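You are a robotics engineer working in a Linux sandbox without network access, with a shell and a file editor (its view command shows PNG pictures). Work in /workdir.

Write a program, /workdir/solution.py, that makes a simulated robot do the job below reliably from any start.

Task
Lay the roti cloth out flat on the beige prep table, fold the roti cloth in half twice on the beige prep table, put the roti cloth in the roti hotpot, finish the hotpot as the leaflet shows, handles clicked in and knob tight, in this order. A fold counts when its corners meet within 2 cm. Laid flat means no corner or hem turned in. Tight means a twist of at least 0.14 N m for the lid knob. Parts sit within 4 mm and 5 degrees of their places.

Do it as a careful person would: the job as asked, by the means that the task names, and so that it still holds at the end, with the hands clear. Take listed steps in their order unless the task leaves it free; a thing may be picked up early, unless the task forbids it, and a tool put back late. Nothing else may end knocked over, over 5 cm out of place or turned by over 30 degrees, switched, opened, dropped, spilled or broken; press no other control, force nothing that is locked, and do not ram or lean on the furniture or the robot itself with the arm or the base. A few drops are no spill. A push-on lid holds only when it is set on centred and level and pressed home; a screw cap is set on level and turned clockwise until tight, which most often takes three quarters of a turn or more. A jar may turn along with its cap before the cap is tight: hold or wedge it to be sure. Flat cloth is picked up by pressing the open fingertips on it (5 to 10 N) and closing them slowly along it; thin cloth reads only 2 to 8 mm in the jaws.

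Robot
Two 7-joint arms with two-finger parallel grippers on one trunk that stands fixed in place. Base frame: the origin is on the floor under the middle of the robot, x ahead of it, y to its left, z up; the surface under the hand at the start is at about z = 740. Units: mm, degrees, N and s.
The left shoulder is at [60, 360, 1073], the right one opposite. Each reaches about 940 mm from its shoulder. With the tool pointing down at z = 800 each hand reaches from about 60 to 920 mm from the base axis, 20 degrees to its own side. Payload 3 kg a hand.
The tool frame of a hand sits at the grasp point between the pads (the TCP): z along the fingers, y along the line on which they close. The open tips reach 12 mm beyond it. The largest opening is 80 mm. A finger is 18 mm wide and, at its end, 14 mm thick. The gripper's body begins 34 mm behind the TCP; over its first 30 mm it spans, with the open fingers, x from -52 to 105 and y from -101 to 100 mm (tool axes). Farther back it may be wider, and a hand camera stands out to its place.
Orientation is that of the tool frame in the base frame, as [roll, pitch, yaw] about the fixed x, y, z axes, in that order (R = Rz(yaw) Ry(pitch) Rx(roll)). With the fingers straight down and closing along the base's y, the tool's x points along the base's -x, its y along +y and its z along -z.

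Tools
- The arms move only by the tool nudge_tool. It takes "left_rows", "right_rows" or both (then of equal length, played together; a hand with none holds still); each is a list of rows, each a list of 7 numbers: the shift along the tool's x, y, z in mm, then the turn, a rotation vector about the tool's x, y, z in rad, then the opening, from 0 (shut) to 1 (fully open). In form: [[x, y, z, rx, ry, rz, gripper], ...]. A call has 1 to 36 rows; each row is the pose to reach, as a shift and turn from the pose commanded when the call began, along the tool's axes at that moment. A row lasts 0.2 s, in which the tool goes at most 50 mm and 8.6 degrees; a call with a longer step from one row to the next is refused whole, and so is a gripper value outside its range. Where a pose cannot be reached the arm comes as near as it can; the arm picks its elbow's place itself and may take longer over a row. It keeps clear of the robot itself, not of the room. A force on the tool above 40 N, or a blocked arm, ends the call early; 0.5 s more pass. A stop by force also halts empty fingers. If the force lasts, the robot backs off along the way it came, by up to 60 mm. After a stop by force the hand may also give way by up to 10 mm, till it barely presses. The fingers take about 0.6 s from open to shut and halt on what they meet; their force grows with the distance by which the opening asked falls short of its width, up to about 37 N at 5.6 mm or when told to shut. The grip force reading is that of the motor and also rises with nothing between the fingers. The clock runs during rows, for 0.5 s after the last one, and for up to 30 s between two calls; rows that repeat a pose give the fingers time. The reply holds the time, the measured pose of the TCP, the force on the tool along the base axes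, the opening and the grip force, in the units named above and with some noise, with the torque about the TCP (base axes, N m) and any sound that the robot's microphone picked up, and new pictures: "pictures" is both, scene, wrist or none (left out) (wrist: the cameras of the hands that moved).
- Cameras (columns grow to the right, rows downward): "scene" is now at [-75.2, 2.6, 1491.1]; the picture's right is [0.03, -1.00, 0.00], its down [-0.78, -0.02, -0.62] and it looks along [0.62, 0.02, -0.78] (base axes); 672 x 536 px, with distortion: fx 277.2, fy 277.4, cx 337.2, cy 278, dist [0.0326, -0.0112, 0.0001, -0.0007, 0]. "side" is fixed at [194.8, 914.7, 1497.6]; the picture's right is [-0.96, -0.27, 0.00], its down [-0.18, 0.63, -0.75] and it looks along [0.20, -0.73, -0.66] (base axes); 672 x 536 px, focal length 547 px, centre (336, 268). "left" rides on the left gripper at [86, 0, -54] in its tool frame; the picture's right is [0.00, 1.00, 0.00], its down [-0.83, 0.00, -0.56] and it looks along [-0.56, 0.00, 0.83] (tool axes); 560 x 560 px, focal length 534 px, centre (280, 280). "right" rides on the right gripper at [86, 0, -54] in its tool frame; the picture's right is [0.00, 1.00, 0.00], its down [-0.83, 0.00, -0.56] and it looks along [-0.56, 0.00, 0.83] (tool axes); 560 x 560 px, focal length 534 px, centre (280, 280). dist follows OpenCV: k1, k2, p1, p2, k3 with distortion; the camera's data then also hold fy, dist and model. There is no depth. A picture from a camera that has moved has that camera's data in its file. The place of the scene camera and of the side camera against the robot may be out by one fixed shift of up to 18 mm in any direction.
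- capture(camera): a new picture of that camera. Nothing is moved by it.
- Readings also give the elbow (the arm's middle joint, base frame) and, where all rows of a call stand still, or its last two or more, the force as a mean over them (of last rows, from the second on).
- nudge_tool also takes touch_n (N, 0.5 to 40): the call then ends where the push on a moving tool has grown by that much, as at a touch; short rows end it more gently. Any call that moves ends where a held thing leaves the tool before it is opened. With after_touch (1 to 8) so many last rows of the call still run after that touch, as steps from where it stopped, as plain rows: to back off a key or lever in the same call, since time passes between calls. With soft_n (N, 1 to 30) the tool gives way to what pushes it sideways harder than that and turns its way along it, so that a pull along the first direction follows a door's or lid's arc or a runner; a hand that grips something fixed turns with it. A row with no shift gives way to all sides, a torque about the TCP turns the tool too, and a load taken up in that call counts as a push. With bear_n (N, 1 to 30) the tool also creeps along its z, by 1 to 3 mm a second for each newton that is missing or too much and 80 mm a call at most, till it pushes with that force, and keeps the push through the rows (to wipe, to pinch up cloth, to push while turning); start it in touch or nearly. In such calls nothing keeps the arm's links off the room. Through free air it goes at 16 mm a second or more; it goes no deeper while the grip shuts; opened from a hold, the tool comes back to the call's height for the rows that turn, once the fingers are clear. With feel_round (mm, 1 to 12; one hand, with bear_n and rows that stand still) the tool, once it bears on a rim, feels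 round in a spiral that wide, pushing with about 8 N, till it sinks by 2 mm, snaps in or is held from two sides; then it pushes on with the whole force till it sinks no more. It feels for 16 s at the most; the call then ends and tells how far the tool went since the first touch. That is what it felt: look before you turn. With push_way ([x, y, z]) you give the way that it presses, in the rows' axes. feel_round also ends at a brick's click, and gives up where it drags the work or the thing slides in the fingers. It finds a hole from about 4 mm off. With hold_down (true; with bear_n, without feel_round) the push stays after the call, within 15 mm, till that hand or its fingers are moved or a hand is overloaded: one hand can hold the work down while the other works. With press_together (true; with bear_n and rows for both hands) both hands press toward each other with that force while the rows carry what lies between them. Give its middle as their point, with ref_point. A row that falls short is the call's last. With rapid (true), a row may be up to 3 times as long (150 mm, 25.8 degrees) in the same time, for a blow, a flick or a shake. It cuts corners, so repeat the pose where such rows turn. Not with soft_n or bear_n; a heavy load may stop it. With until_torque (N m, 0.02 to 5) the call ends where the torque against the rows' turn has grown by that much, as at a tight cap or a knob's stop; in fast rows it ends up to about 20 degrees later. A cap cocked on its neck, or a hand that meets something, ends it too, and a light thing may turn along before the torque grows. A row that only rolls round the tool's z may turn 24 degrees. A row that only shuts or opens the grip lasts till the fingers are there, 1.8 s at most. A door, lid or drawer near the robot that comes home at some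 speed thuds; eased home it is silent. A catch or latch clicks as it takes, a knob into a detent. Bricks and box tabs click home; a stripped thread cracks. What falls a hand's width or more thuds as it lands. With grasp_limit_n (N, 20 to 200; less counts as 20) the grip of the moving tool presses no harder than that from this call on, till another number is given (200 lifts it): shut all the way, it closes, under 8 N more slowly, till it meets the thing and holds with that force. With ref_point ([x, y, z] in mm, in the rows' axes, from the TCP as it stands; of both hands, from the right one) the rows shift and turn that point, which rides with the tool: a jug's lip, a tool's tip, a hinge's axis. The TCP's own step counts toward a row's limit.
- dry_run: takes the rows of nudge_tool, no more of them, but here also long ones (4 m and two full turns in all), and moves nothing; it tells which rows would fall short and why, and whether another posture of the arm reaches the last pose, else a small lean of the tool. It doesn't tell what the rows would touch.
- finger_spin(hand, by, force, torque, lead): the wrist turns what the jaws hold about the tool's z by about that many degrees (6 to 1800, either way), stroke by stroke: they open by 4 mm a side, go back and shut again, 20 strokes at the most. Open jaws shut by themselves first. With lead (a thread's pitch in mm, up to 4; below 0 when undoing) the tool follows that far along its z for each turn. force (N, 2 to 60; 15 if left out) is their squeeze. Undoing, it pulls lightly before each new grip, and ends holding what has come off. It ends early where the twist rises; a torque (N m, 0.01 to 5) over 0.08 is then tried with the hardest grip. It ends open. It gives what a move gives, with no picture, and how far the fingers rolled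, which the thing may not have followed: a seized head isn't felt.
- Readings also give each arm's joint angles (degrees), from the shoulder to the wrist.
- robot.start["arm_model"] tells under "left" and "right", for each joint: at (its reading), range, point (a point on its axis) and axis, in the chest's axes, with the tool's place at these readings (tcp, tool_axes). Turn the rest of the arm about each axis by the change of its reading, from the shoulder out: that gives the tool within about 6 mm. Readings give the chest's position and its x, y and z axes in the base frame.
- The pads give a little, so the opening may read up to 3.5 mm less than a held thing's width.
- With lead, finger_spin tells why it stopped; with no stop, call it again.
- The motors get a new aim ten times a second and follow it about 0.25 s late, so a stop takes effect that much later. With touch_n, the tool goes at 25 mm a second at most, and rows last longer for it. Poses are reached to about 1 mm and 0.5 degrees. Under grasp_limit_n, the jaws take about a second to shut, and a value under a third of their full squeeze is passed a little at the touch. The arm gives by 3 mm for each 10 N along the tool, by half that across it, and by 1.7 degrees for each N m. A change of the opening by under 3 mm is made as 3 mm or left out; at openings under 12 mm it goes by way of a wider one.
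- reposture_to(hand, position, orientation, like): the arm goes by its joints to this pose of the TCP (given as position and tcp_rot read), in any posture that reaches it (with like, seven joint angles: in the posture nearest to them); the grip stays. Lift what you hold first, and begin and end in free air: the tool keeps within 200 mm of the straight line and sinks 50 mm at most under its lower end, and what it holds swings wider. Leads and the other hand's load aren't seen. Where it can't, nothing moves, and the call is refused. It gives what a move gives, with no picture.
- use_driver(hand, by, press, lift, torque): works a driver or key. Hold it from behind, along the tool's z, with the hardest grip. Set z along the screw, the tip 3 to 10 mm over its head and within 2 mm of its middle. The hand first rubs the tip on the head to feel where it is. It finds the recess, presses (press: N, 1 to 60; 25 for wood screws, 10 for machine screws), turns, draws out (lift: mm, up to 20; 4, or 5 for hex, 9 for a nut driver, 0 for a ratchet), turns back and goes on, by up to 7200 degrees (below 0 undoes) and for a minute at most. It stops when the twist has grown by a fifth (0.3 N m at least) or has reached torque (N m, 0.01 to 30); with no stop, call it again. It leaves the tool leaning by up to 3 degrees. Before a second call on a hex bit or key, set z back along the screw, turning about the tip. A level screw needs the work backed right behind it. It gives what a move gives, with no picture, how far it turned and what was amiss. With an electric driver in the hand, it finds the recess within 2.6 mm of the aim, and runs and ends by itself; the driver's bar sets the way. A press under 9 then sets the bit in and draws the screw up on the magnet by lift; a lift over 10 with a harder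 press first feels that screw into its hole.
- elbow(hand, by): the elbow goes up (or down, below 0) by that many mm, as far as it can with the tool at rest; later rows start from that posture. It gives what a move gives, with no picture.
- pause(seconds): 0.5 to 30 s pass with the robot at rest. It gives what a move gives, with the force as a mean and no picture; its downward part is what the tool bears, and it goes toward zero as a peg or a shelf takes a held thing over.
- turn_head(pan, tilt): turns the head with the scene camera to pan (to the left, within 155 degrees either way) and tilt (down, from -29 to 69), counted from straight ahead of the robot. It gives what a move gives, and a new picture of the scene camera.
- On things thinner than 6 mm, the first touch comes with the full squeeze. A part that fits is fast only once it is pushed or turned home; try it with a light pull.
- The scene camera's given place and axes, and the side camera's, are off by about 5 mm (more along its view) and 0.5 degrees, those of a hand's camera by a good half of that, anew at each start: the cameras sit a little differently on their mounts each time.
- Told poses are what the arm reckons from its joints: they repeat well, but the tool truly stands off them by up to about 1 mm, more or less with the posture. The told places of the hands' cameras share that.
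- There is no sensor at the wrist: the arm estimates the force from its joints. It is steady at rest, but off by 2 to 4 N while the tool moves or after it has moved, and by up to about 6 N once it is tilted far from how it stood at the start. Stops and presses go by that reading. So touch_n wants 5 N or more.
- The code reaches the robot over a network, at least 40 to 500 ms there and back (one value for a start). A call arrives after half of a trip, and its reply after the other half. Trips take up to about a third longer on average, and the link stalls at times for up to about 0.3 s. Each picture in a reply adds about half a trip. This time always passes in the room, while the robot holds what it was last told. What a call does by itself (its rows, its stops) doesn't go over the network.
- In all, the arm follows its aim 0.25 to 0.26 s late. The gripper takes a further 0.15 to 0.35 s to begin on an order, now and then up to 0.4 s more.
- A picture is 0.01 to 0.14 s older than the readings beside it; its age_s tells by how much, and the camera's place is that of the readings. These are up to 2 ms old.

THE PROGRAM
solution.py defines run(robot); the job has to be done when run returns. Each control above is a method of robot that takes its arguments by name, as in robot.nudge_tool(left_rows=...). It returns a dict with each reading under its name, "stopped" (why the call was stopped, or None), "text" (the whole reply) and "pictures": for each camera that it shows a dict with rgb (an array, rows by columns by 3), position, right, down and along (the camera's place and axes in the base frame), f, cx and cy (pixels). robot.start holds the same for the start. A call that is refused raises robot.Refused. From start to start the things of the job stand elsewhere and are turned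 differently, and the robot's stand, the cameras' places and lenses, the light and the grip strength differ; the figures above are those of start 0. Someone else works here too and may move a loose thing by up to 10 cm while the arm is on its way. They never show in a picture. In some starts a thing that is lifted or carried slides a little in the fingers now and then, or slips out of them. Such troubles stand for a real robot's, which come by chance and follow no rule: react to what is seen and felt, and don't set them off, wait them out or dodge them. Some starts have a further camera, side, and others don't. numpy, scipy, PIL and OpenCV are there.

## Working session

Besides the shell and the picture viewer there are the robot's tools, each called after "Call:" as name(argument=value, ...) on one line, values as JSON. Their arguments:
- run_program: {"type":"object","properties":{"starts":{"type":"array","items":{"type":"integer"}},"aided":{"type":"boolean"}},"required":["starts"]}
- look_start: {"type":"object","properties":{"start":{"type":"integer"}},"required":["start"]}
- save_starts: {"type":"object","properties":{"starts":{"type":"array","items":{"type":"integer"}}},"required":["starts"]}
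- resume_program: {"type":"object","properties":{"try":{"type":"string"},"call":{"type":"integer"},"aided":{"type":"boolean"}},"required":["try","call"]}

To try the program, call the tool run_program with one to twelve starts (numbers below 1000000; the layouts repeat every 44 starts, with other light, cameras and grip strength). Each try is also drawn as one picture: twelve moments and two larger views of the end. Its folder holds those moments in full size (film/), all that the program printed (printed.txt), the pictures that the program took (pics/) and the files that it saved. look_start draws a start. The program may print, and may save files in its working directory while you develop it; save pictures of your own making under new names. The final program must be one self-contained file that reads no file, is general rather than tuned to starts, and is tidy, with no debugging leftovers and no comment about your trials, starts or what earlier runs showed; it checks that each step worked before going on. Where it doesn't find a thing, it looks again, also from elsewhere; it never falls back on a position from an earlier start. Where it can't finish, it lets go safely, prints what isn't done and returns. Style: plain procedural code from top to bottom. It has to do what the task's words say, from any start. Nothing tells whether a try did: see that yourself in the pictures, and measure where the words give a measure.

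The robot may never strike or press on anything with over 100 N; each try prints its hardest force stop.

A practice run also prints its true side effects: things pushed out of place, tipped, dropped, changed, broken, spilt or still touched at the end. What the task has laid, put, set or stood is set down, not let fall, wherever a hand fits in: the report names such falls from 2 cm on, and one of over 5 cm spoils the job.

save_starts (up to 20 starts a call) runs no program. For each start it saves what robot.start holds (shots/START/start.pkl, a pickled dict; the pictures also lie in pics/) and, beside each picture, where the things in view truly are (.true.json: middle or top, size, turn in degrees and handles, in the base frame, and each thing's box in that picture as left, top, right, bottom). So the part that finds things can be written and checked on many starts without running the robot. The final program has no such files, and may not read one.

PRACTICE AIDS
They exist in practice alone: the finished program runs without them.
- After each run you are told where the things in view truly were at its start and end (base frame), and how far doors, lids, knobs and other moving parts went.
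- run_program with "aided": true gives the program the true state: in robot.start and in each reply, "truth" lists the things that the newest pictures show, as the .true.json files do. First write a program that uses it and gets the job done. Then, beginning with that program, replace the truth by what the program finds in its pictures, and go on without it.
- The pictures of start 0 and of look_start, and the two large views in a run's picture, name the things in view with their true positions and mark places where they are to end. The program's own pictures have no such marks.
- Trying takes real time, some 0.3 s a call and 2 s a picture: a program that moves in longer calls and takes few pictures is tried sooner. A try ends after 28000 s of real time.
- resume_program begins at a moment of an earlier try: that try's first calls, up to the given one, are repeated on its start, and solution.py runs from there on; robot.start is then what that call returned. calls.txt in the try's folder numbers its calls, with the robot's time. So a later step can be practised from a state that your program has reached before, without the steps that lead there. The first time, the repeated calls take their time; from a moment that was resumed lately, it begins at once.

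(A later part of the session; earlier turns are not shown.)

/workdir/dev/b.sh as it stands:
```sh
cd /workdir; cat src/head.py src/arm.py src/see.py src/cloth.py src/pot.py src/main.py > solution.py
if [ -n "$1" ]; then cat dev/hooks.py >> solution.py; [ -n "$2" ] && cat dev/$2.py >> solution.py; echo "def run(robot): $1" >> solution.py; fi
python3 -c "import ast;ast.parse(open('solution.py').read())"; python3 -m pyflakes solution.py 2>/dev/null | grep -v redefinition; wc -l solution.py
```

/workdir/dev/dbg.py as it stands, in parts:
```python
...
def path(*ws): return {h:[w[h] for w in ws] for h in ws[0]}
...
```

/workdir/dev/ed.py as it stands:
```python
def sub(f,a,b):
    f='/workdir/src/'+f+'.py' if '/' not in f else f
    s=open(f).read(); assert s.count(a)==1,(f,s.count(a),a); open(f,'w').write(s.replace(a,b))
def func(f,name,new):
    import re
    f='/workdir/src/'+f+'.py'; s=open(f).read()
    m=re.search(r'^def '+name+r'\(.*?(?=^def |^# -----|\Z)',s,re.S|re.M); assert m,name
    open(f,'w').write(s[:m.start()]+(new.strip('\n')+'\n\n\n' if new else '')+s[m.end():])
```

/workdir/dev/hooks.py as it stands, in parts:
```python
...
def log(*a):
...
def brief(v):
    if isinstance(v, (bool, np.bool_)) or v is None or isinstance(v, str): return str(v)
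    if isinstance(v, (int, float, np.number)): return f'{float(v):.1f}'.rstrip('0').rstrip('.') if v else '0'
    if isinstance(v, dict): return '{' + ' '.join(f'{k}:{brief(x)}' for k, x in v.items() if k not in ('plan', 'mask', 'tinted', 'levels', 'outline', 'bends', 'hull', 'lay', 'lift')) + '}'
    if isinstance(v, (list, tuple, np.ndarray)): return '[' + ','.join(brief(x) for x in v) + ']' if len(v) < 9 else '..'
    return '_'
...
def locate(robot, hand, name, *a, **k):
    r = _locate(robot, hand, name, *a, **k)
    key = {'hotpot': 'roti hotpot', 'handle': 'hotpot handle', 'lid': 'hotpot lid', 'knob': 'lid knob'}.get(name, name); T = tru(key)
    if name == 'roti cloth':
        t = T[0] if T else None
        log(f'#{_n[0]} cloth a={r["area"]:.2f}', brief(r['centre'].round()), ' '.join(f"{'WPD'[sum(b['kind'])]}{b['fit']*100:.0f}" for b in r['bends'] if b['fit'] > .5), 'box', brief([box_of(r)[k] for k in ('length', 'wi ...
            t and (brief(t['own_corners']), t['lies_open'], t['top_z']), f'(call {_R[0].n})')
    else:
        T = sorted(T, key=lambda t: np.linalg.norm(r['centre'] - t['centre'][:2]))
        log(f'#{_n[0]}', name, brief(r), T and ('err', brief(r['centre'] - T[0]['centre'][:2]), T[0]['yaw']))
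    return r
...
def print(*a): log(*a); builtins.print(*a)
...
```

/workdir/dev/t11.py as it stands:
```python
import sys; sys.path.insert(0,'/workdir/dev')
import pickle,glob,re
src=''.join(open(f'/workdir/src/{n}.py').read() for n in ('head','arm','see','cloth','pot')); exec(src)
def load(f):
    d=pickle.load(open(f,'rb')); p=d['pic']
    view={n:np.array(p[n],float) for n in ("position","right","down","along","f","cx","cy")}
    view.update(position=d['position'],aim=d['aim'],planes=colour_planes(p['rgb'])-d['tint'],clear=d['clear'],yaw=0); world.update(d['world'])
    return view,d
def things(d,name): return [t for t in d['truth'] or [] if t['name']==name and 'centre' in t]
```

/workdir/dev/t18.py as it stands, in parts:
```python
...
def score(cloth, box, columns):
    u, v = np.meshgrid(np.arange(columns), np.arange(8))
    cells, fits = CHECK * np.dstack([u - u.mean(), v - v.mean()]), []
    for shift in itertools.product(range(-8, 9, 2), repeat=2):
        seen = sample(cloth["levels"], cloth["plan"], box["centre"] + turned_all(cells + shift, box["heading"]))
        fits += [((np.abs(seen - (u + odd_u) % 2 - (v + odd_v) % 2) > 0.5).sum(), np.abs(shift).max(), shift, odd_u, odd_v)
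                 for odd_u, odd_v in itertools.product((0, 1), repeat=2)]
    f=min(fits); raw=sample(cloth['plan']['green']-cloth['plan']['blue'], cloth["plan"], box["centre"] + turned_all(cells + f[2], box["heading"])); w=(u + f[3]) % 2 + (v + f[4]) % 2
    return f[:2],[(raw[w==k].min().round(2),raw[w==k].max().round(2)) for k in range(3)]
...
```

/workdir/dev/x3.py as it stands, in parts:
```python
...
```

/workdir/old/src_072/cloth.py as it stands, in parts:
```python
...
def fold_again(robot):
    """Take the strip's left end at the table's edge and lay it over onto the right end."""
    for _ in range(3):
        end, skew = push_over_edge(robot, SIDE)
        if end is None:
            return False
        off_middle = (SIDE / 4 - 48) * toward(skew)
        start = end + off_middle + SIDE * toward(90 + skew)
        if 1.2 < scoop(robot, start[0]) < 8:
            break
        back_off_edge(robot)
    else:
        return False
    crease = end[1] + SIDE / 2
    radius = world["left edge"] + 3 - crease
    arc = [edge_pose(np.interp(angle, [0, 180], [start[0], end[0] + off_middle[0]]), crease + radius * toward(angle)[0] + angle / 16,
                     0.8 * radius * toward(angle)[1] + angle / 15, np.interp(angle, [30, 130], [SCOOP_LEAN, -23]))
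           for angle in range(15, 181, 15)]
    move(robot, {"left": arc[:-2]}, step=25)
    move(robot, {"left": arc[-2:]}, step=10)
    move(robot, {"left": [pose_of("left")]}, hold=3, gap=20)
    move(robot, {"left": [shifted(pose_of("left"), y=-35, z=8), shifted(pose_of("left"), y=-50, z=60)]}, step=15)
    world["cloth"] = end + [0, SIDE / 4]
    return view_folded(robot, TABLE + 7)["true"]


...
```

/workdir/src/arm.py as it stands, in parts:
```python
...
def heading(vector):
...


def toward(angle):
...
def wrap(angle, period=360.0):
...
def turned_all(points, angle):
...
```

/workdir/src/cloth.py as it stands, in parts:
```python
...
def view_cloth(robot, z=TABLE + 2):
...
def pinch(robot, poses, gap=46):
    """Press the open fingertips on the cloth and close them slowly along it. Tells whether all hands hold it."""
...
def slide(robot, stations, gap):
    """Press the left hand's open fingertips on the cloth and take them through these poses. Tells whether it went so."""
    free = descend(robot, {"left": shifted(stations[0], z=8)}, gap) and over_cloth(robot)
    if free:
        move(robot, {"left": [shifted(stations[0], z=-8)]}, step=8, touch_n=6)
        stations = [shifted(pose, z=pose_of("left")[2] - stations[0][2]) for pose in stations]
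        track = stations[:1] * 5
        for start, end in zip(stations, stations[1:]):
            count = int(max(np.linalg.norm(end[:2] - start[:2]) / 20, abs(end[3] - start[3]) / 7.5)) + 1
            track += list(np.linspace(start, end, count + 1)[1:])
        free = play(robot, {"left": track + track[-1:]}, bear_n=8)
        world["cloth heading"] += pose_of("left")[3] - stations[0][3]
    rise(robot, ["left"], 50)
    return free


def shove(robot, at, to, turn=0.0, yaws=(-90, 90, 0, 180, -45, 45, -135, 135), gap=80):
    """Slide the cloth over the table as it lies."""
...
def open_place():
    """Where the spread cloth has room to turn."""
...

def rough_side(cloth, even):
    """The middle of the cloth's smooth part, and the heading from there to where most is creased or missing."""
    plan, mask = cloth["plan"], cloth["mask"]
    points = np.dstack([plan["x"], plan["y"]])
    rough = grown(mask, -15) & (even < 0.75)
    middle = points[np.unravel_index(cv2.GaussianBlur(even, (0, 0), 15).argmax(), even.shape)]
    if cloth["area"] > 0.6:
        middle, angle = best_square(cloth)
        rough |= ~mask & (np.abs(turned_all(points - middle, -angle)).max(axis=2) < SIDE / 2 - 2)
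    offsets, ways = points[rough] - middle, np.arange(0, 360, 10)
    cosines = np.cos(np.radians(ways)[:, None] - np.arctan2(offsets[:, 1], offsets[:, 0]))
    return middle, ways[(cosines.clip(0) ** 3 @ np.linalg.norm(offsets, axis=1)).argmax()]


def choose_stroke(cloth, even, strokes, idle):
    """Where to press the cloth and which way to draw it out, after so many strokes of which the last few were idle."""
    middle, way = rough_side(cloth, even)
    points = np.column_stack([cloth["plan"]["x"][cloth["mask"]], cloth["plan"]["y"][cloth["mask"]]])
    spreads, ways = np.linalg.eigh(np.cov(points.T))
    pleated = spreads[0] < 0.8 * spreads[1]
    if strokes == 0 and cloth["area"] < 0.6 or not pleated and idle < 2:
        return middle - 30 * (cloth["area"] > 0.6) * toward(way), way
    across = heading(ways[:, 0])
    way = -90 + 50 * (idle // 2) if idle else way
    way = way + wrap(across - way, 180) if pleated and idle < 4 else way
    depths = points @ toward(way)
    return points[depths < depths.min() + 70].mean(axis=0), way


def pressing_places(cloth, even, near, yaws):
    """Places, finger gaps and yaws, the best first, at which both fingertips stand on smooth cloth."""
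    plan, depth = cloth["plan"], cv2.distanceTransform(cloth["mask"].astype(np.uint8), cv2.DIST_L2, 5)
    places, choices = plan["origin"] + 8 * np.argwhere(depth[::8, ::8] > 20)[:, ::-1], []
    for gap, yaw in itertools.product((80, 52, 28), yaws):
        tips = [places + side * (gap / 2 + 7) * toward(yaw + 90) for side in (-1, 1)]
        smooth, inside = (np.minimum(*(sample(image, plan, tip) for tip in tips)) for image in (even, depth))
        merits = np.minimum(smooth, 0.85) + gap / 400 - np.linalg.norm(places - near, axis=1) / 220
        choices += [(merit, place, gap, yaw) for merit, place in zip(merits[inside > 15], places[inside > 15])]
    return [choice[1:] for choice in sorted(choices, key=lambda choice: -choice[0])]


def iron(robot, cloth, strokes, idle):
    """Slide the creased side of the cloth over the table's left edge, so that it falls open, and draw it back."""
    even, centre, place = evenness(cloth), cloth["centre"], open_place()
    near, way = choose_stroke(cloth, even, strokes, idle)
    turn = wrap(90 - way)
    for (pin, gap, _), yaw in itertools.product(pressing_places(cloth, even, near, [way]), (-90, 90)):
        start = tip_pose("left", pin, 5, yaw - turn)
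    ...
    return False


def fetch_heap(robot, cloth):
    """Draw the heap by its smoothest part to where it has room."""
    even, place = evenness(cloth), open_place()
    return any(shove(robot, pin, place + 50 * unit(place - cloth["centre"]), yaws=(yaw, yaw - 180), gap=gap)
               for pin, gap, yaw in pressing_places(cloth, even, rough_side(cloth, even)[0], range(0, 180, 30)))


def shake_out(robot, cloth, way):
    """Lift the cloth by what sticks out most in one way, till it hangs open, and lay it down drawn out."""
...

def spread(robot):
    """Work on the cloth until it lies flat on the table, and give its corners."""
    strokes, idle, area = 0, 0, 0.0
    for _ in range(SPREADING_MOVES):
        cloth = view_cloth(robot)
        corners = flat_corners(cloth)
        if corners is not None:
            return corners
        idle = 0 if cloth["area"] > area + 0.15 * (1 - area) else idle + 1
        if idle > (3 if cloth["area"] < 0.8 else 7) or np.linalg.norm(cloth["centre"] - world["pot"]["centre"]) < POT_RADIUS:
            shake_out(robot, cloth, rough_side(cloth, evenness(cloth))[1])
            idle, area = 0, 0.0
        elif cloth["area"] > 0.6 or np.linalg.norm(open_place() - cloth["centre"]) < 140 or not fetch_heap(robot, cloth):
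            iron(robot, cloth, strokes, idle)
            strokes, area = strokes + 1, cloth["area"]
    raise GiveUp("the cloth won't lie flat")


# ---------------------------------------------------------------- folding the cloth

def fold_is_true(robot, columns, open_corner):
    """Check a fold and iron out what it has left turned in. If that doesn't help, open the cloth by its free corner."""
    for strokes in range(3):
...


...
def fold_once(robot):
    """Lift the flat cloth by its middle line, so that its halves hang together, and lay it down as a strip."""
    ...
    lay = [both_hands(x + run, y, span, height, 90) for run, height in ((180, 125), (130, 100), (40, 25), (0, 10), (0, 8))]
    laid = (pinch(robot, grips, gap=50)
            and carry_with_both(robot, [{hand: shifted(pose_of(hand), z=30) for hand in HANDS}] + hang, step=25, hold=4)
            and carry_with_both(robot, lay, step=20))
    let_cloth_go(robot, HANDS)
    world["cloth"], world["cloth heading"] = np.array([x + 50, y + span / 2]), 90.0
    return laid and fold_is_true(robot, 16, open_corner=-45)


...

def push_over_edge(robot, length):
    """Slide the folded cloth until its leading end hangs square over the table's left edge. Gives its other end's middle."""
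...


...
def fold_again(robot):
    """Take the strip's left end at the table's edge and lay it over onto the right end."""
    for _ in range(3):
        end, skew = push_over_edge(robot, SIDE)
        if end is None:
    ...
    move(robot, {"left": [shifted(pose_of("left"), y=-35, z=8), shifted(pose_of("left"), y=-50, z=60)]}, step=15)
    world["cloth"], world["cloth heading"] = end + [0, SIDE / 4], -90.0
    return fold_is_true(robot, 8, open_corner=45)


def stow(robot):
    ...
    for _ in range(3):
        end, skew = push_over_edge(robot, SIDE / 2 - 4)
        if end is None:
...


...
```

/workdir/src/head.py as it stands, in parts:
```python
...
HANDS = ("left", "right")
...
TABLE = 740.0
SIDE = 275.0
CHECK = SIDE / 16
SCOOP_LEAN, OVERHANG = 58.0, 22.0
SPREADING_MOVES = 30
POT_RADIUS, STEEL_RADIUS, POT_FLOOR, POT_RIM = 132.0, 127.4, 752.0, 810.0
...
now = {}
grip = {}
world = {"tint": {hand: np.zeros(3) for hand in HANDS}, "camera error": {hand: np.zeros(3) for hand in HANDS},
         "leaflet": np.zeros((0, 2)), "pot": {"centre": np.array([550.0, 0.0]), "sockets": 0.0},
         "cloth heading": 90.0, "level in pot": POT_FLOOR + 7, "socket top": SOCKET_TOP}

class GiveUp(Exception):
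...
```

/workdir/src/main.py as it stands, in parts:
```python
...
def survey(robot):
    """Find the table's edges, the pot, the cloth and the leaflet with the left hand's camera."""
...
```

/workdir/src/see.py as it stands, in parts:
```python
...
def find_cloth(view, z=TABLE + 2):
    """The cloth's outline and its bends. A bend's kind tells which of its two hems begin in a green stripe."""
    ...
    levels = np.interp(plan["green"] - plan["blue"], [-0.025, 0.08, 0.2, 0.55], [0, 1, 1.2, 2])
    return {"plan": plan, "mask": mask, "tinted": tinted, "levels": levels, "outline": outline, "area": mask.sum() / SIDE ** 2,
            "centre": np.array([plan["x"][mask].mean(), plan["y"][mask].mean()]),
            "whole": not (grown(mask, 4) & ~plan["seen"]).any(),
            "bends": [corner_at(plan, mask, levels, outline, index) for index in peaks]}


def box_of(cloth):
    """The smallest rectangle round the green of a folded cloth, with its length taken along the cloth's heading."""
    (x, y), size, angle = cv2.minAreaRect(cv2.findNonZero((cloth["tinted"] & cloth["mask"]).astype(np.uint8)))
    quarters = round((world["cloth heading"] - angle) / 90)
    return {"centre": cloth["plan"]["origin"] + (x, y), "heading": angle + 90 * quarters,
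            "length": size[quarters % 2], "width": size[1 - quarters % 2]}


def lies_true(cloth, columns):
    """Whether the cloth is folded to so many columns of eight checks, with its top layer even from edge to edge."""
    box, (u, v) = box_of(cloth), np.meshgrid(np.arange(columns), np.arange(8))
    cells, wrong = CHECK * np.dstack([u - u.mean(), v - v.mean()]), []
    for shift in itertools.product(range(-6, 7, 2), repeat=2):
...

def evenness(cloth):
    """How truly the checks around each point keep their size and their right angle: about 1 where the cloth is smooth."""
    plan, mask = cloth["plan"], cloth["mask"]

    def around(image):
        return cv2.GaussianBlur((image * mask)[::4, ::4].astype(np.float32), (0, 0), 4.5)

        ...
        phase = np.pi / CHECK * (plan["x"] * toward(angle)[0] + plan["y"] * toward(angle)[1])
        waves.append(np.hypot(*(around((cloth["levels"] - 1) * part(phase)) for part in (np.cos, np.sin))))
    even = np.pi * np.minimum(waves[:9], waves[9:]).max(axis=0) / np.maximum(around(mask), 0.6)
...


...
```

View /workdir/dev/v.png

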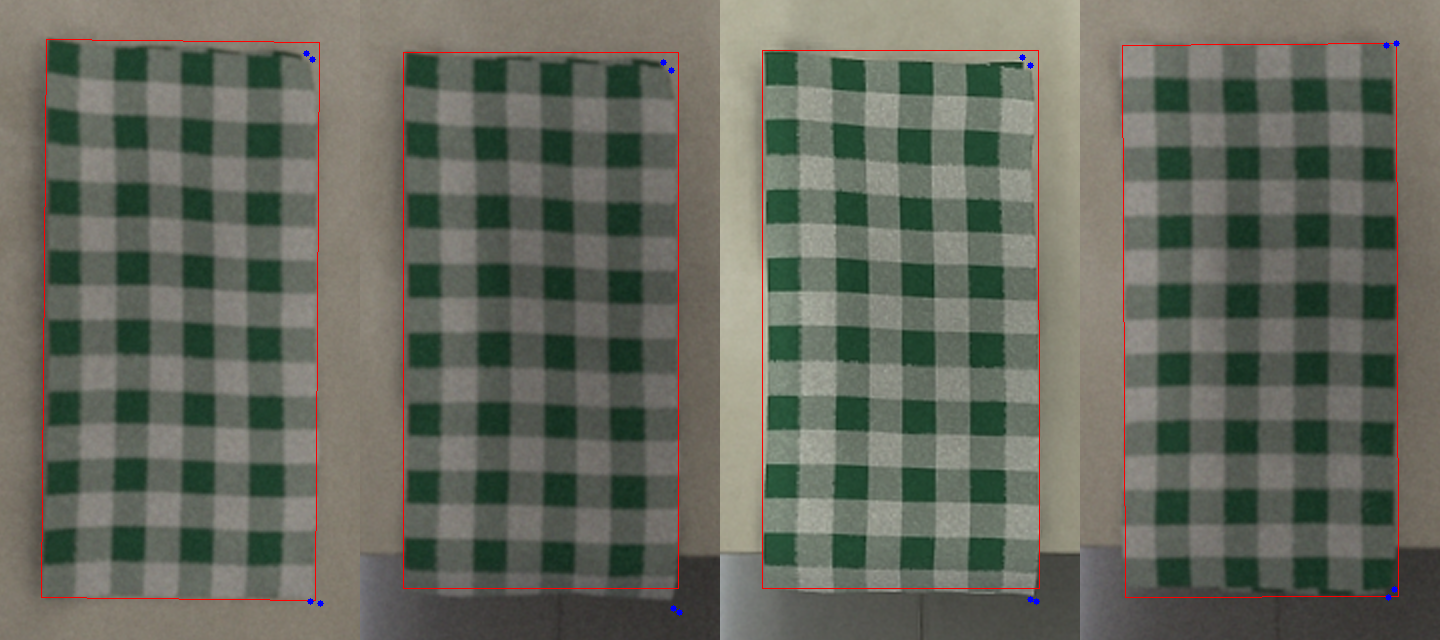

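```bash
cd /workdir && sed -n '/fit_lid/,$p' runs/078_start8/log.txt | cut -c1-210; for s in 12 17 22; do grep -B3 -A1 "left the" runs/078_start$s/log.txt | cut -c1-200; done
```

```text
   389  fit_lid (call 159)
   393   #43 hotpot {centre:[471.7,8.7] sockets:41.5 radius:127.3} ('err', '[0.7,-0.3]', 132.0)
   393   take lid [471,-572.6] (call 161)
   399    #45 lid {centre:[516.2,-590.8] top:776.1} ('err', '[-0.8,-0.8]', 147.0)
   404    feel_down [516.2,-590.8,779.1,18.2,0,0] (call 166)
   406     -> 779.4 gaps 79.9 24.7
   407    -> [516.8,-591.6,779.5,18.4,0,-0.2] gaps 79.9 5.0
   407   carry lid [471.7,8.7,842,86.8,0,0] (call 168)
   410    !! stopped in row 20 (right hand): the held thing left the tool; the commanded pose is now the measured one (call 170)
   414    -> False gaps 79.9 0.0
   423   #46 hotpot {centre:[471.7,8.9] sockets:81.5 radius:127.6} ('err', '[0.7,-0.1]', 132.0)
   423   take lid [482.1,-117.2] (call 174)
   428    #48 lid {centre:[514.3,-160.3] top:809} ('err', '[2.3,10.7]', -157.0)
   432    feel_down [514.3,-160.3,812,68.7,0,0] (call 179)
   434     -> 839.6 gaps 79.9 24.5
   441    #49 lid {centre:[516.2,-159.4] top:806.6} ('err', '[3.2,11.6]', -157.0)
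   446    feel_down [516.2,-159.4,809.6,68.7,0,0] (call 185)
   447     -> 839.4 gaps 79.9 24.3
   454    #50 lid {centre:[517.8,-160.3] top:806.2} ('err', '[2.8,10.7]', -157.0)
   459    feel_down [517.8,-160.3,809.2,68.6,0,0] (call 191)
   461     -> 838.9 gaps 79.9 24.5
   468    #51 lid {centre:[519.4,-160.2] top:806.2} ('err', '[2.4,10.8]', -157.0)
   473    feel_down [519.4,-160.2,809.2,68.5,0,0] (call 197)
   474     -> 838.7 gaps 79.9 24.5
   476  Stopped: the lid can't be gripped. Not done: put the lid on, screw the knob tight.
   483  END cpu 20 {left:[0.2,-1,-4] right:[-0.5,0.7,3.1]}
   386     -> 778.8 gaps 80.0 24.9
   387    -> [551.8,-645.5,779.3,14.7,0,-0.3] gaps 80.0 5.1
   387   carry lid [532.5,-66.4,842,76.9,0,0] (call 160)
   387    !! stopped in row 4 (right hand): the held thing left the tool; the commanded pose is now the measured one (call 161)
   388    -> False gaps 80.0 0.0
   855     -> 779.4 gaps 79.9 24.8
   856    -> [455.3,-726.3,779.2,1.8,-0.1,-0.1] gaps 79.9 5.2
   856   carry lid [490.8,-147.5,842,71.3,0,0] (call 323)
   856    !! stopped in row 7 (right hand): the held thing left the tool; the commanded pose is now the measured one (call 324)
   858    -> False gaps 79.9 0.0
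  1082     -> 777.4 gaps 80.0 24.9
  1084    -> [557.2,-667.7,777.9,13.3,-0.1,-0.2] gaps 80.0 5.2
  1084   carry lid [630.3,-157.7,842,64.5,0,0] (call 366)
  1084    !! stopped in row 4 (right hand): the held thing left the tool; the commanded pose is now the measured one (call 367)
  1085    -> False gaps 80.0 0.0
```

View /workdir/runs/078_start8/film.png

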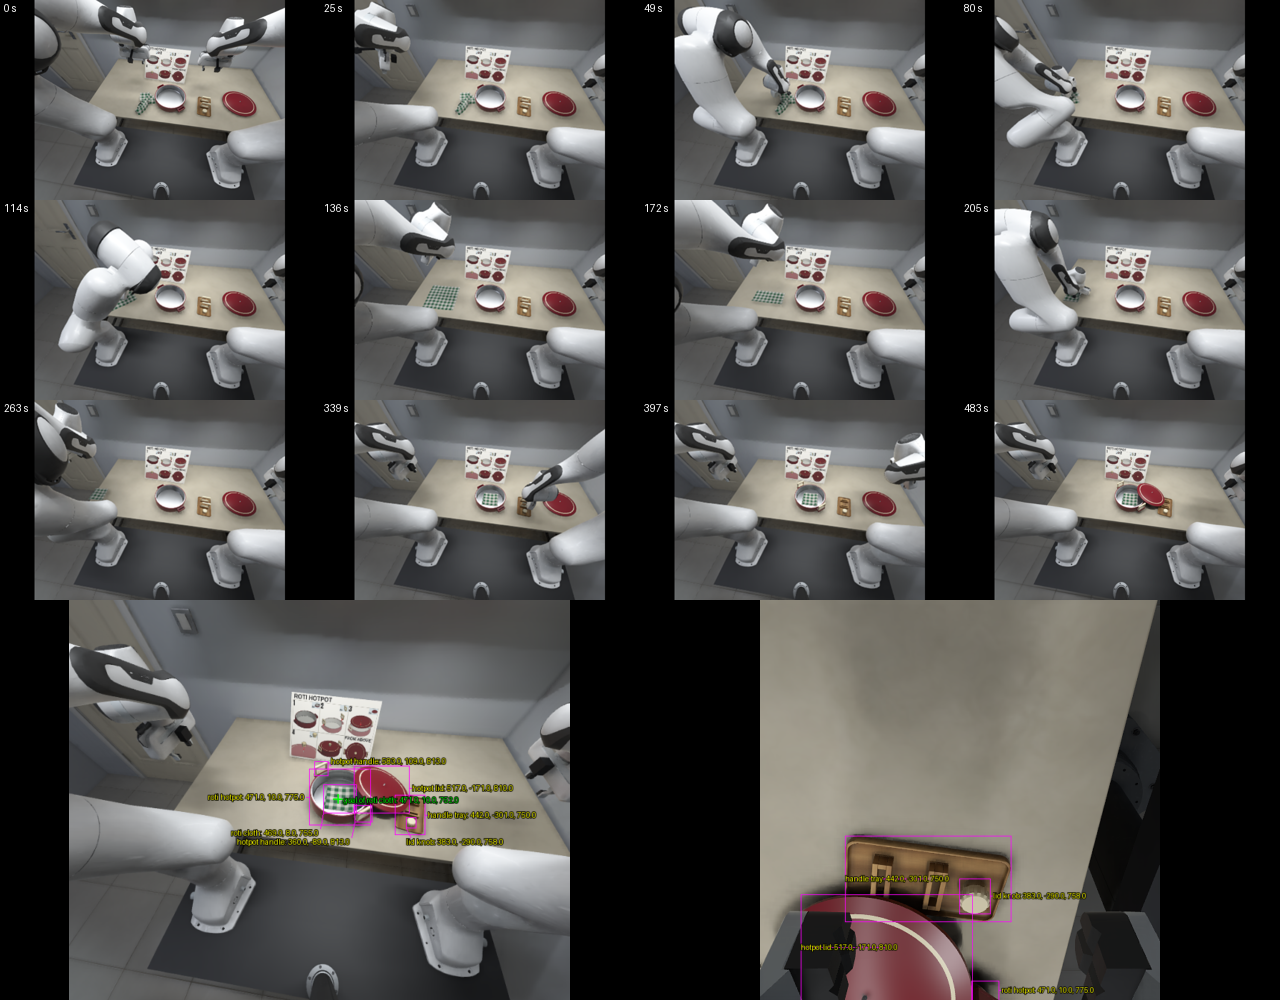

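```bash
cd /workdir && for f in $(grep -l "left the" runs/0[5-7]*/log.txt); do python3 - $f <<'E'
import sys,re
L=open(sys.argv[1]).read().split('\n')
for i,l in enumerate(L):
    if 'left the' in l:
        t=[x for x in L[:i] if re.search(r'\stake ',x)]
        if t: print(sys.argv[1][5:-8], t[-1].split()[2], 'take#',len(t), re.search(r'row \d+',l)[0], 'of call', re.search(r'call (\d+)',l)[1], '| prev:',L[i-1].strip()[:70])
E
done; grep -l "fit_knob" runs/06[5-9]*/log.txt runs/07*/log.txt | wc -l;  grep -l "fit_knob" runs/06[5-9]*/log.txt runs/07*/log.txt | sed 's/runs.//; s/.log.txt//' | tr '\n' ' '
```

```text
065_start16 handle take# 1 row 9 of call 133 | prev: 326    -> [583.9,-298.6] gaps 80.2 11.4
066_start14 handle take# 2 row 4 of call 60 | prev: 72   -> [546.9,-399.6] gaps 80.1 11.5
066_start15 lid take# 4 row 10 of call 133 | prev: 229   twist 250 23 (call 132)
066_start8 lid take# 3 row 5 of call 79 | prev: 100    -> [516.4,-590.5] gaps 79.9 5.0
068_start46 handle take# 1 row 5 of call 23 | prev: 45   -> [432.3,-400.1] gaps 80.0 11.4
068_start50 handle take# 2 row 4 of call 38 | prev: 62   -> [391.9,-218.1] gaps 79.9 11.6
070_start7 handle take# 1 row 5 of call 117 | prev: 315   carry handle [562.3,134.5,837,174.2,0,0] (call 116)
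078_start12 lid take# 3 row 4 of call 161 | prev: 387   carry lid [532.5,-66.4,842,76.9,0,0] (call 160)
078_start17 lid take# 3 row 7 of call 324 | prev: 856   carry lid [490.8,-147.5,842,71.3,0,0] (call 323)
078_start22 lid take# 3 row 4 of call 367 | prev: 1084   carry lid [630.3,-157.7,842,64.5,0,0] (call 366)
078_start8 lid take# 3 row 20 of call 170 | prev: 407   carry lid [471.7,8.7,842,86.8,0,0] (call 168)
32
066_start1 066_start10 066_start12 066_start13 066_start14 066_start15 066_start17 066_start3 066_start4 066_start5 066_start7 066_start8 069_start10 069_start12 069_start46 069_start50 070_start11 070_start22 070_start29 070_start3 070_start4 070_start5 070_start7 078_start1 078_start10 078_start12 078_start17 078_start19 078_start2 078_start22 078_start24 078_start9 
```

```bash
cd /workdir && cat > dev/t23.py <<'E'
exec(open('/workdir/dev/t11.py').read())
from scipy.spatial.distance import pdist
E0,E1=[],[]
for run in sorted(sum((glob.glob(f'/workdir/runs/{r}_start*') for r in sys.argv[1:]),[])):
    s=open(run+'/log.txt').read(); out=[]
    for m in re.finditer(r'#(\d+) cloth a=(\S+)',s):
        if not .45<float(m[2])<.53: continue
        v,d=load(glob.glob(f'{run}/{int(m[1]):03d}_*.pkl')[0]); c=np.array(things(d,'roti cloth')[0]['own_corners'],float); D=np.sort(pdist(c))
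        if D[1]>30 or np.ptp(c[:,0])>30: continue
        world['cloth heading']=90; cl=find_cloth(v,745); b=box_of(cl); c=c[np.argsort(c[:,1])]
        along,across=turned_all(cl['outline']-b['centre'],-b['heading']).T; near=(across<-20)&(across>-58)
        e=[np.median(along[near&(sd*along>0)]) for sd in (-1,1)]
        e0=b['centre'][1]-b['length']/2-c[:2,1].mean(); e1=b['centre'][1]+e[0]-c[:2,1].mean(); E0.append(e0); E1.append(e1)
        out.append('%+.0f>%+.0f'%(e0,e1)+(' L%+.0f/%+.0f dy%.0f,%.0f'%(b['length']-275,e[1]-e[0]-275,c[1,1]-c[0,1],c[3,1]-c[2,1]) if c[3,1]<world['left edge']-5 and not out else ''))
    print(run[14:].ljust(12),' | '.join(out))
print(np.mean(E0),np.std(E0),np.mean(E1),np.std(E1))
E
python3 dev/t23.py 070 072 078
```

```text
070_start11  -3>-4 L+2/+3 dy7,4 | -2>-3 | -2>-3
070_start2   -1>-0 L-1/-3 dy1,1 | -1>+0 | -2>-1
070_start22  -1>+1 L+4/-1 dy1,0 | -1>+1 | -2>+0
070_start29  -2>+1 L+4/-1 dy3,2 | -1>+2 | -0>+1
070_start3   -1>-2 L+4/+2 dy1,6 | -1>-1 | -1>-2
070_start4   -2>-2 L+1/-1 dy0,1 | -1>-2 | -0>-1
070_start5   -2>-1 L+2/+0 dy7,6 | -3>-1 | -2>-2
070_start7   -1>+0 L+4/-2 dy6,0 | +1>+0 | +1>+1
072_start13  -4>-3 L+5/-1 dy4,0 | -3>-2 | -2>-3
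072_start16  -3>-0 L+5/-0 dy0,1 | -3>-0 | -1>-0
072_start17  -1>+1 L+0/-0 dy3,6 | +0>+1 | -3>-1
072_start19  
072_start2   -1>-1 L+2/+1 dy2,4 | -1>-1 | +0>+0 | -0>-1
072_start22  +1>-0 L-0/+1 dy4,5 | +1>-0 | +1>+0
072_start24  -2>-2 L+1/-1 dy8,4 | -2>-2 | -1>-1
072_start3   -4>-1 L+6/+3 dy6,2 | -4>-2 | -3>-2
072_start6   +1>+1 L+2/-2 dy1,0 | -0>+1 | +2>+1
072_start8   
078_start1   -7>-6 L+6/+5 dy17,15 | -10>-10 | -9>-8 | -4>-1 | -4>-1 | -3>-1
078_start10  -5>-5 L+5/+4 dy11,9 | -5>-5 | -5>-4
078_start12  -5>-5 L+1/+1 dy4,6 | -4>-4 | -4>-4
078_start17  -3>-1 L+8/+6 dy15,13 | -7>-6 | -6>-6 | -1>-1 | -2>-1 | -2>-2
078_start19  -4>-1 L+1/-2 dy2,2 | -3>-1 | -2>+0 | -1>-1
078_start2   -8>-3 L+4/-2 dy3,1 | -8>-3 | -7>-4
078_start22  -2>-3 L+4/+5 dy10,8 | -2>-3 | -2>-3 | -1>-1 | -1>-1 | -1>-1
078_start24  -0>+4 L-2/-5 dy1,0 | -1>+3 | -1>+2
078_start8   -1>+2 L+4/-2 dy3,2 | -1>+2 | +1>+3
078_start9   -8>-1 L+4/-3 dy4,1 | -8>-0 | -5>-0
-2.3961644263374735 2.4363868938618354 -1.3449304664722104 2.3575109075758798
```

```bash
cd /workdir && cat > dev/t24.py <<'E'
exec(open('/workdir/dev/t11.py').read())
from scipy.spatial.distance import pdist
R=[]
for run in sorted(sum((glob.glob(f'/workdir/runs/{r}_start*') for r in sys.argv[1:]),[])):
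  for s in open(run+'/log.txt').read().split('fold_again')[1:]:
    m=[m for m in re.finditer(r'#(\d+) cloth a=(\S+)',s) if float(m[2])<.3]
    if not m: continue
    m=m[0]; v,d=load(glob.glob(f'{run}/{int(m[1]):03d}_*.pkl')[0]); c=np.array(things(d,'roti cloth')[0]['own_corners'],float)
    world['cloth heading']=-90; cl=find_cloth(v,746); b=box_of(cl)
    along,across=turned_all(cl['outline']-b['centre'],-b['heading']).T
    L=[np.ptp([np.median(along[(abs(across-k)<19)&(sd*along>0)]) for sd in (-1,1)]) for k in (39,-39)]
    R.append((round(pdist(c).max()),run[14:],round(b['length']),round(b['width']),round(L[0]),round(L[1]),lies_true(cl,8)))
for r in sorted(R): print(*r,end=' | ')
E
python3 dev/t24.py 070 072 078
```

```text
5 070_start29 137 137 137 135 True | 6 070_start4 137 140 137 138 True | 6 072_start16 137 138 137 137 True | 6 072_start2 139 139 138 140 True | 6 072_start6 136 137 138 138 True | 7 070_start2 136 139 136 137 True | 7 072_start17 139 139 138 137 False | 7 078_start22 139 139 138 137 True | 8 070_start11 138 139 138 138 True | 8 070_start5 136 139 137 137 True | 8 072_start13 138 138 139 139 True | 8 078_start8 140 136 139 139 True | 9 072_start22 136 139 137 136 True | 9 078_start19 138 139 137 139 True | 10 070_start22 137 137 136 138 True | 10 070_start7 136 138 137 137 True | 13 078_start17 140 140 140 141 True | 15 072_start24 137 138 138 136 True | 15 078_start12 138 141 140 137 True | 15 078_start24 137 138 138 137 False | 16 072_start3 140 137 140 141 True | 16 078_start1 140 141 141 137 True | 17 078_start9 137 139 137 136 True | 18 078_start10 137 142 141 138 True | 20 078_start2 139 141 139 139 True | 21 070_start3 140 138 140 139 False | 22 078_start22 141 140 142 134 True | 29 078_start17 144 141 144 138 True | 35 078_start1 148 141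 147 137 True | 
```

```bash
cd /workdir && python3 - <<'E'
import sys; sys.path.insert(0,'/workdir/dev')
from ed import *
func('see','box_of','''
def box_of(cloth):
    """The smallest rectangle round the green of a folded cloth. It faces the way of the side that has the corners,
    and the ends of its middle line are taken level with the ends of that side."""
    middle, size, angle = cv2.minAreaRect(cv2.findNonZero((cloth["tinted"] & cloth["mask"]).astype(np.uint8)))
    quarters = round((world["cloth faces"] - angle) / 90)
    centre, faces = cloth["plan"]["origin"] + middle, angle + 90 * quarters
    across, along = turned_all(cloth["outline"] - centre, -faces).T
    ends = [np.median(along[(np.abs(across - 0.28 * min(size)) < 19) & (side * along > 0)]) for side in (-1, 1)]
    return {"centre": centre, "faces": faces, "width": size[quarters % 2], "length": size[1 - quarters % 2],
            "ends": centre + np.outer(ends, toward(faces + 90))}
''')
sub('see','turned_all(cells + shift, box["heading"])','turned_all(cells + shift, box["faces"] + 90)')
sub('head','"cloth heading": 90.0','"cloth faces": 0.0')
sub('cloth','world["cloth heading"] += pose_of','world["cloth faces"] += pose_of')
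func('cloth','fold_is_true','''
def fold_is_true(robot, columns):
    """Check a fold and iron out what it has left turned in. If that doesn't help, open the cloth by its free corner."""
    for strokes_left in (2, 1, 0):
        cloth = view_cloth(robot, TABLE + 6)
        corners_meet = np.linalg.norm(np.subtract(*box_of(cloth)["ends"])) < columns * CHECK + 4
        if corners_meet and lies_true(cloth, columns):
            return True
        if not strokes_left or lies_true(cloth, columns) or cloth["area"] > columns / 32 + 0.06:
            break
        iron(robot, cloth, *choose_stroke(cloth, 1, 0))
    shake_out(robot, cloth, world["cloth faces"] - 45)
    return False
''')
sub('cloth','''    world["cloth"], world["cloth heading"] = np.array([x + 50, y + span / 2]), 90.0
    return laid and fold_is_true(robot, 16, open_corner=-45)
''','''    world["cloth"], world["cloth faces"] = np.array([x + 50, y + span / 2]), 0.0
    return laid and fold_is_true(robot, 16)
''')
sub('cloth','''    laid = (pinch(robot, grips, gap=50)
''','''    laid = (pinch(robot, grips, gap=50) and max(map(gap_of, HANDS)) < 4
''')
func('cloth','push_over_edge','''
def push_over_edge(robot, length, faces):
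    """Slide the folded cloth until it faces this way with one end over the table's left edge.
    Gives the middle of its other end and the angle by which it still lies askew."""
    wanted = world["left edge"] + OVERHANG - length
    for _ in range(6):
        box = box_of(view_cloth(robot, TABLE + 5))
        world["cloth faces"] = box["faces"]
        turn, end = wrap(faces - box["faces"] - 30) + 30, min(box["ends"], key=lambda end: end[1])
        if abs(end[1] - wanted) < 5 and abs(turn) < 3:
            return end, -turn
        if abs(turn) > 30:
            shove(robot, box["centre"], box["centre"], turn, yaws=(-135, -90, -170, 90, 45, 0))
        else:
            to = np.array([np.clip(end[0], world["front"] + 85, 540), wanted + length - 62])
            shove(robot, end + (length - 62) * toward(90 - turn), to, turn, yaws=(-90, 90))
    return None, 0
''')
sub('cloth','push_over_edge(robot, SIDE)','push_over_edge(robot, SIDE, faces=0)')
sub('cloth','push_over_edge(robot, SIDE / 2 - 4)','push_over_edge(robot, SIDE / 2 - 4, faces=180)')
sub('cloth','''    world["cloth"], world["cloth heading"] = end + [0, SIDE / 4], -90.0
    return fold_is_true(robot, 8, open_corner=45)
''','''    world["cloth"] = end + [0, SIDE / 4]
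    return fold_is_true(robot, 8)
''')
sub('see','''    return {"plan": plan, "mask": mask, "tinted": tinted, "levels": levels, "outline": outline, "area": mask.sum() / SIDE ** 2,
''','''    return {"plan": plan, "mask": mask, "tinted": tinted, "levels": levels, "outline": outline, "area": mask.sum() / SIDE ** 2,
            "even": evenness(plan, mask, levels),
''')
sub('see','''def evenness(cloth):
    """How truly the checks around each point keep their size and their right angle: about 1 where the cloth is smooth."""
    plan, mask = cloth["plan"], cloth["mask"]

''','''def evenness(plan, mask, levels):
    """How truly the checks around each point keep their size and their right angle: about 1 where the cloth is smooth."""
''')
sub('see','around((cloth["levels"] - 1) * part(phase))','around((levels - 1) * part(phase))')
s=open('src/cloth.py').read()
for a,b in [('def rough_side(cloth, even):','def rough_side(cloth):'),
 ('''    plan, mask = cloth["plan"], cloth["mask"]
    points = np.dstack''','''    plan, mask, even = cloth["plan"], cloth["mask"], cloth["even"]
    points = np.dstack'''),
 ('def choose_stroke(cloth, even, strokes, idle):','def choose_stroke(cloth, strokes, idle):'),
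 ('middle, way = rough_side(cloth, even)','middle, way = rough_side(cloth)'),
 ('def pressing_places(cloth, even, near, yaws):','def pressing_places(cloth, near, yaws):'),
 ('for image in (even, depth))','for image in (cloth["even"], depth))'),
 ('''def iron(robot, cloth, strokes, idle):
    """Slide the creased side of the cloth over the table's left edge, so that it falls open, and draw it back."""
    even, centre, place = evenness(cloth), cloth["centre"], open_place()
    near, way = choose_stroke(cloth, even, strokes, idle)
    turn = wrap(90 - way)
''','''def iron(robot, cloth, near, way):
    """Press the cloth near a place, slide what lies one way from there over the table's left edge,
    so that it falls open, and draw it back."""
    centre, place, turn = cloth["centre"], open_place(), wrap(90 - way)
'''),
 ('pressing_places(cloth, even, near, [way])','pressing_places(cloth, near, [way])'),
 ('even, place = evenness(cloth), open_place()','place = open_place()'),
 ('pressing_places(cloth, even, rough_side(cloth, even)[0], range(0, 180, 30))','pressing_places(cloth, rough_side(cloth)[0], range(0, 180, 30))')]:
    assert s.count(a)==1,a; s=s.replace(a,b)
open('src/cloth.py','w').write(s)
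func('cloth','spread','''
def spread(robot):
    """Work on the cloth until it lies flat and square on the table, and give its corners."""
    strokes, idle, area, slack = 0, 0, 0.0, 7
    for _ in range(SPREADING_MOVES):
        cloth = view_cloth(robot)
        corners, centre = flat_corners(cloth), cloth["centre"]
        idle = 0 if corners is not None or cloth["area"] > area + 0.15 * (1 - area) else idle + 1
        if corners is not None:
            short, long = sorted(corners[2:] - corners[:2], key=np.linalg.norm)
            if np.linalg.norm(long) - np.linalg.norm(short) < slack:
                return corners
            way, slack = 90 + wrap(heading(short) - 90, 180), slack + 1.5
            iron(robot, cloth, centre - 30 * toward(way), way)
        elif idle > (3 if cloth["area"] < 0.8 else 7) or np.linalg.norm(centre - world["pot"]["centre"]) < POT_RADIUS:
            shake_out(robot, cloth, rough_side(cloth)[1])
            idle, area = 0, 0.0
        elif cloth["area"] > 0.6 or np.linalg.norm(open_place() - centre) < 140 or not fetch_heap(robot, cloth):
            iron(robot, cloth, *choose_stroke(cloth, strokes, idle))
            strokes, area = strokes + 1, cloth["area"]
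    raise GiveUp("the cloth won't lie flat")
''')
sub('/workdir/dev/hooks.py',"('length', 'width', 'heading')","('length', 'width', 'faces')")
sub('/workdir/dev/hooks.py',"'hull', 'lay', 'lift')","'even')")
E
cat >> dev/x3.py <<'E'
def fold_only(robot):
    now.update(robot.start); grip.update({h: 80 for h in HANDS}); survey(robot); log('RESULT', fold_once(robot) and fold_again(robot)); log('finished')
_flat = flat_corners
def flat_corners(cloth):
    r = _flat(cloth)
    if r is not None: log('diag', brief(np.subtract(*np.linalg.norm(r[2:] - r[:2], axis=1))))
    return r
E
sh dev/b.sh "dev(robot, cloth_only)" x3
```

```text
1324 solution.py
```

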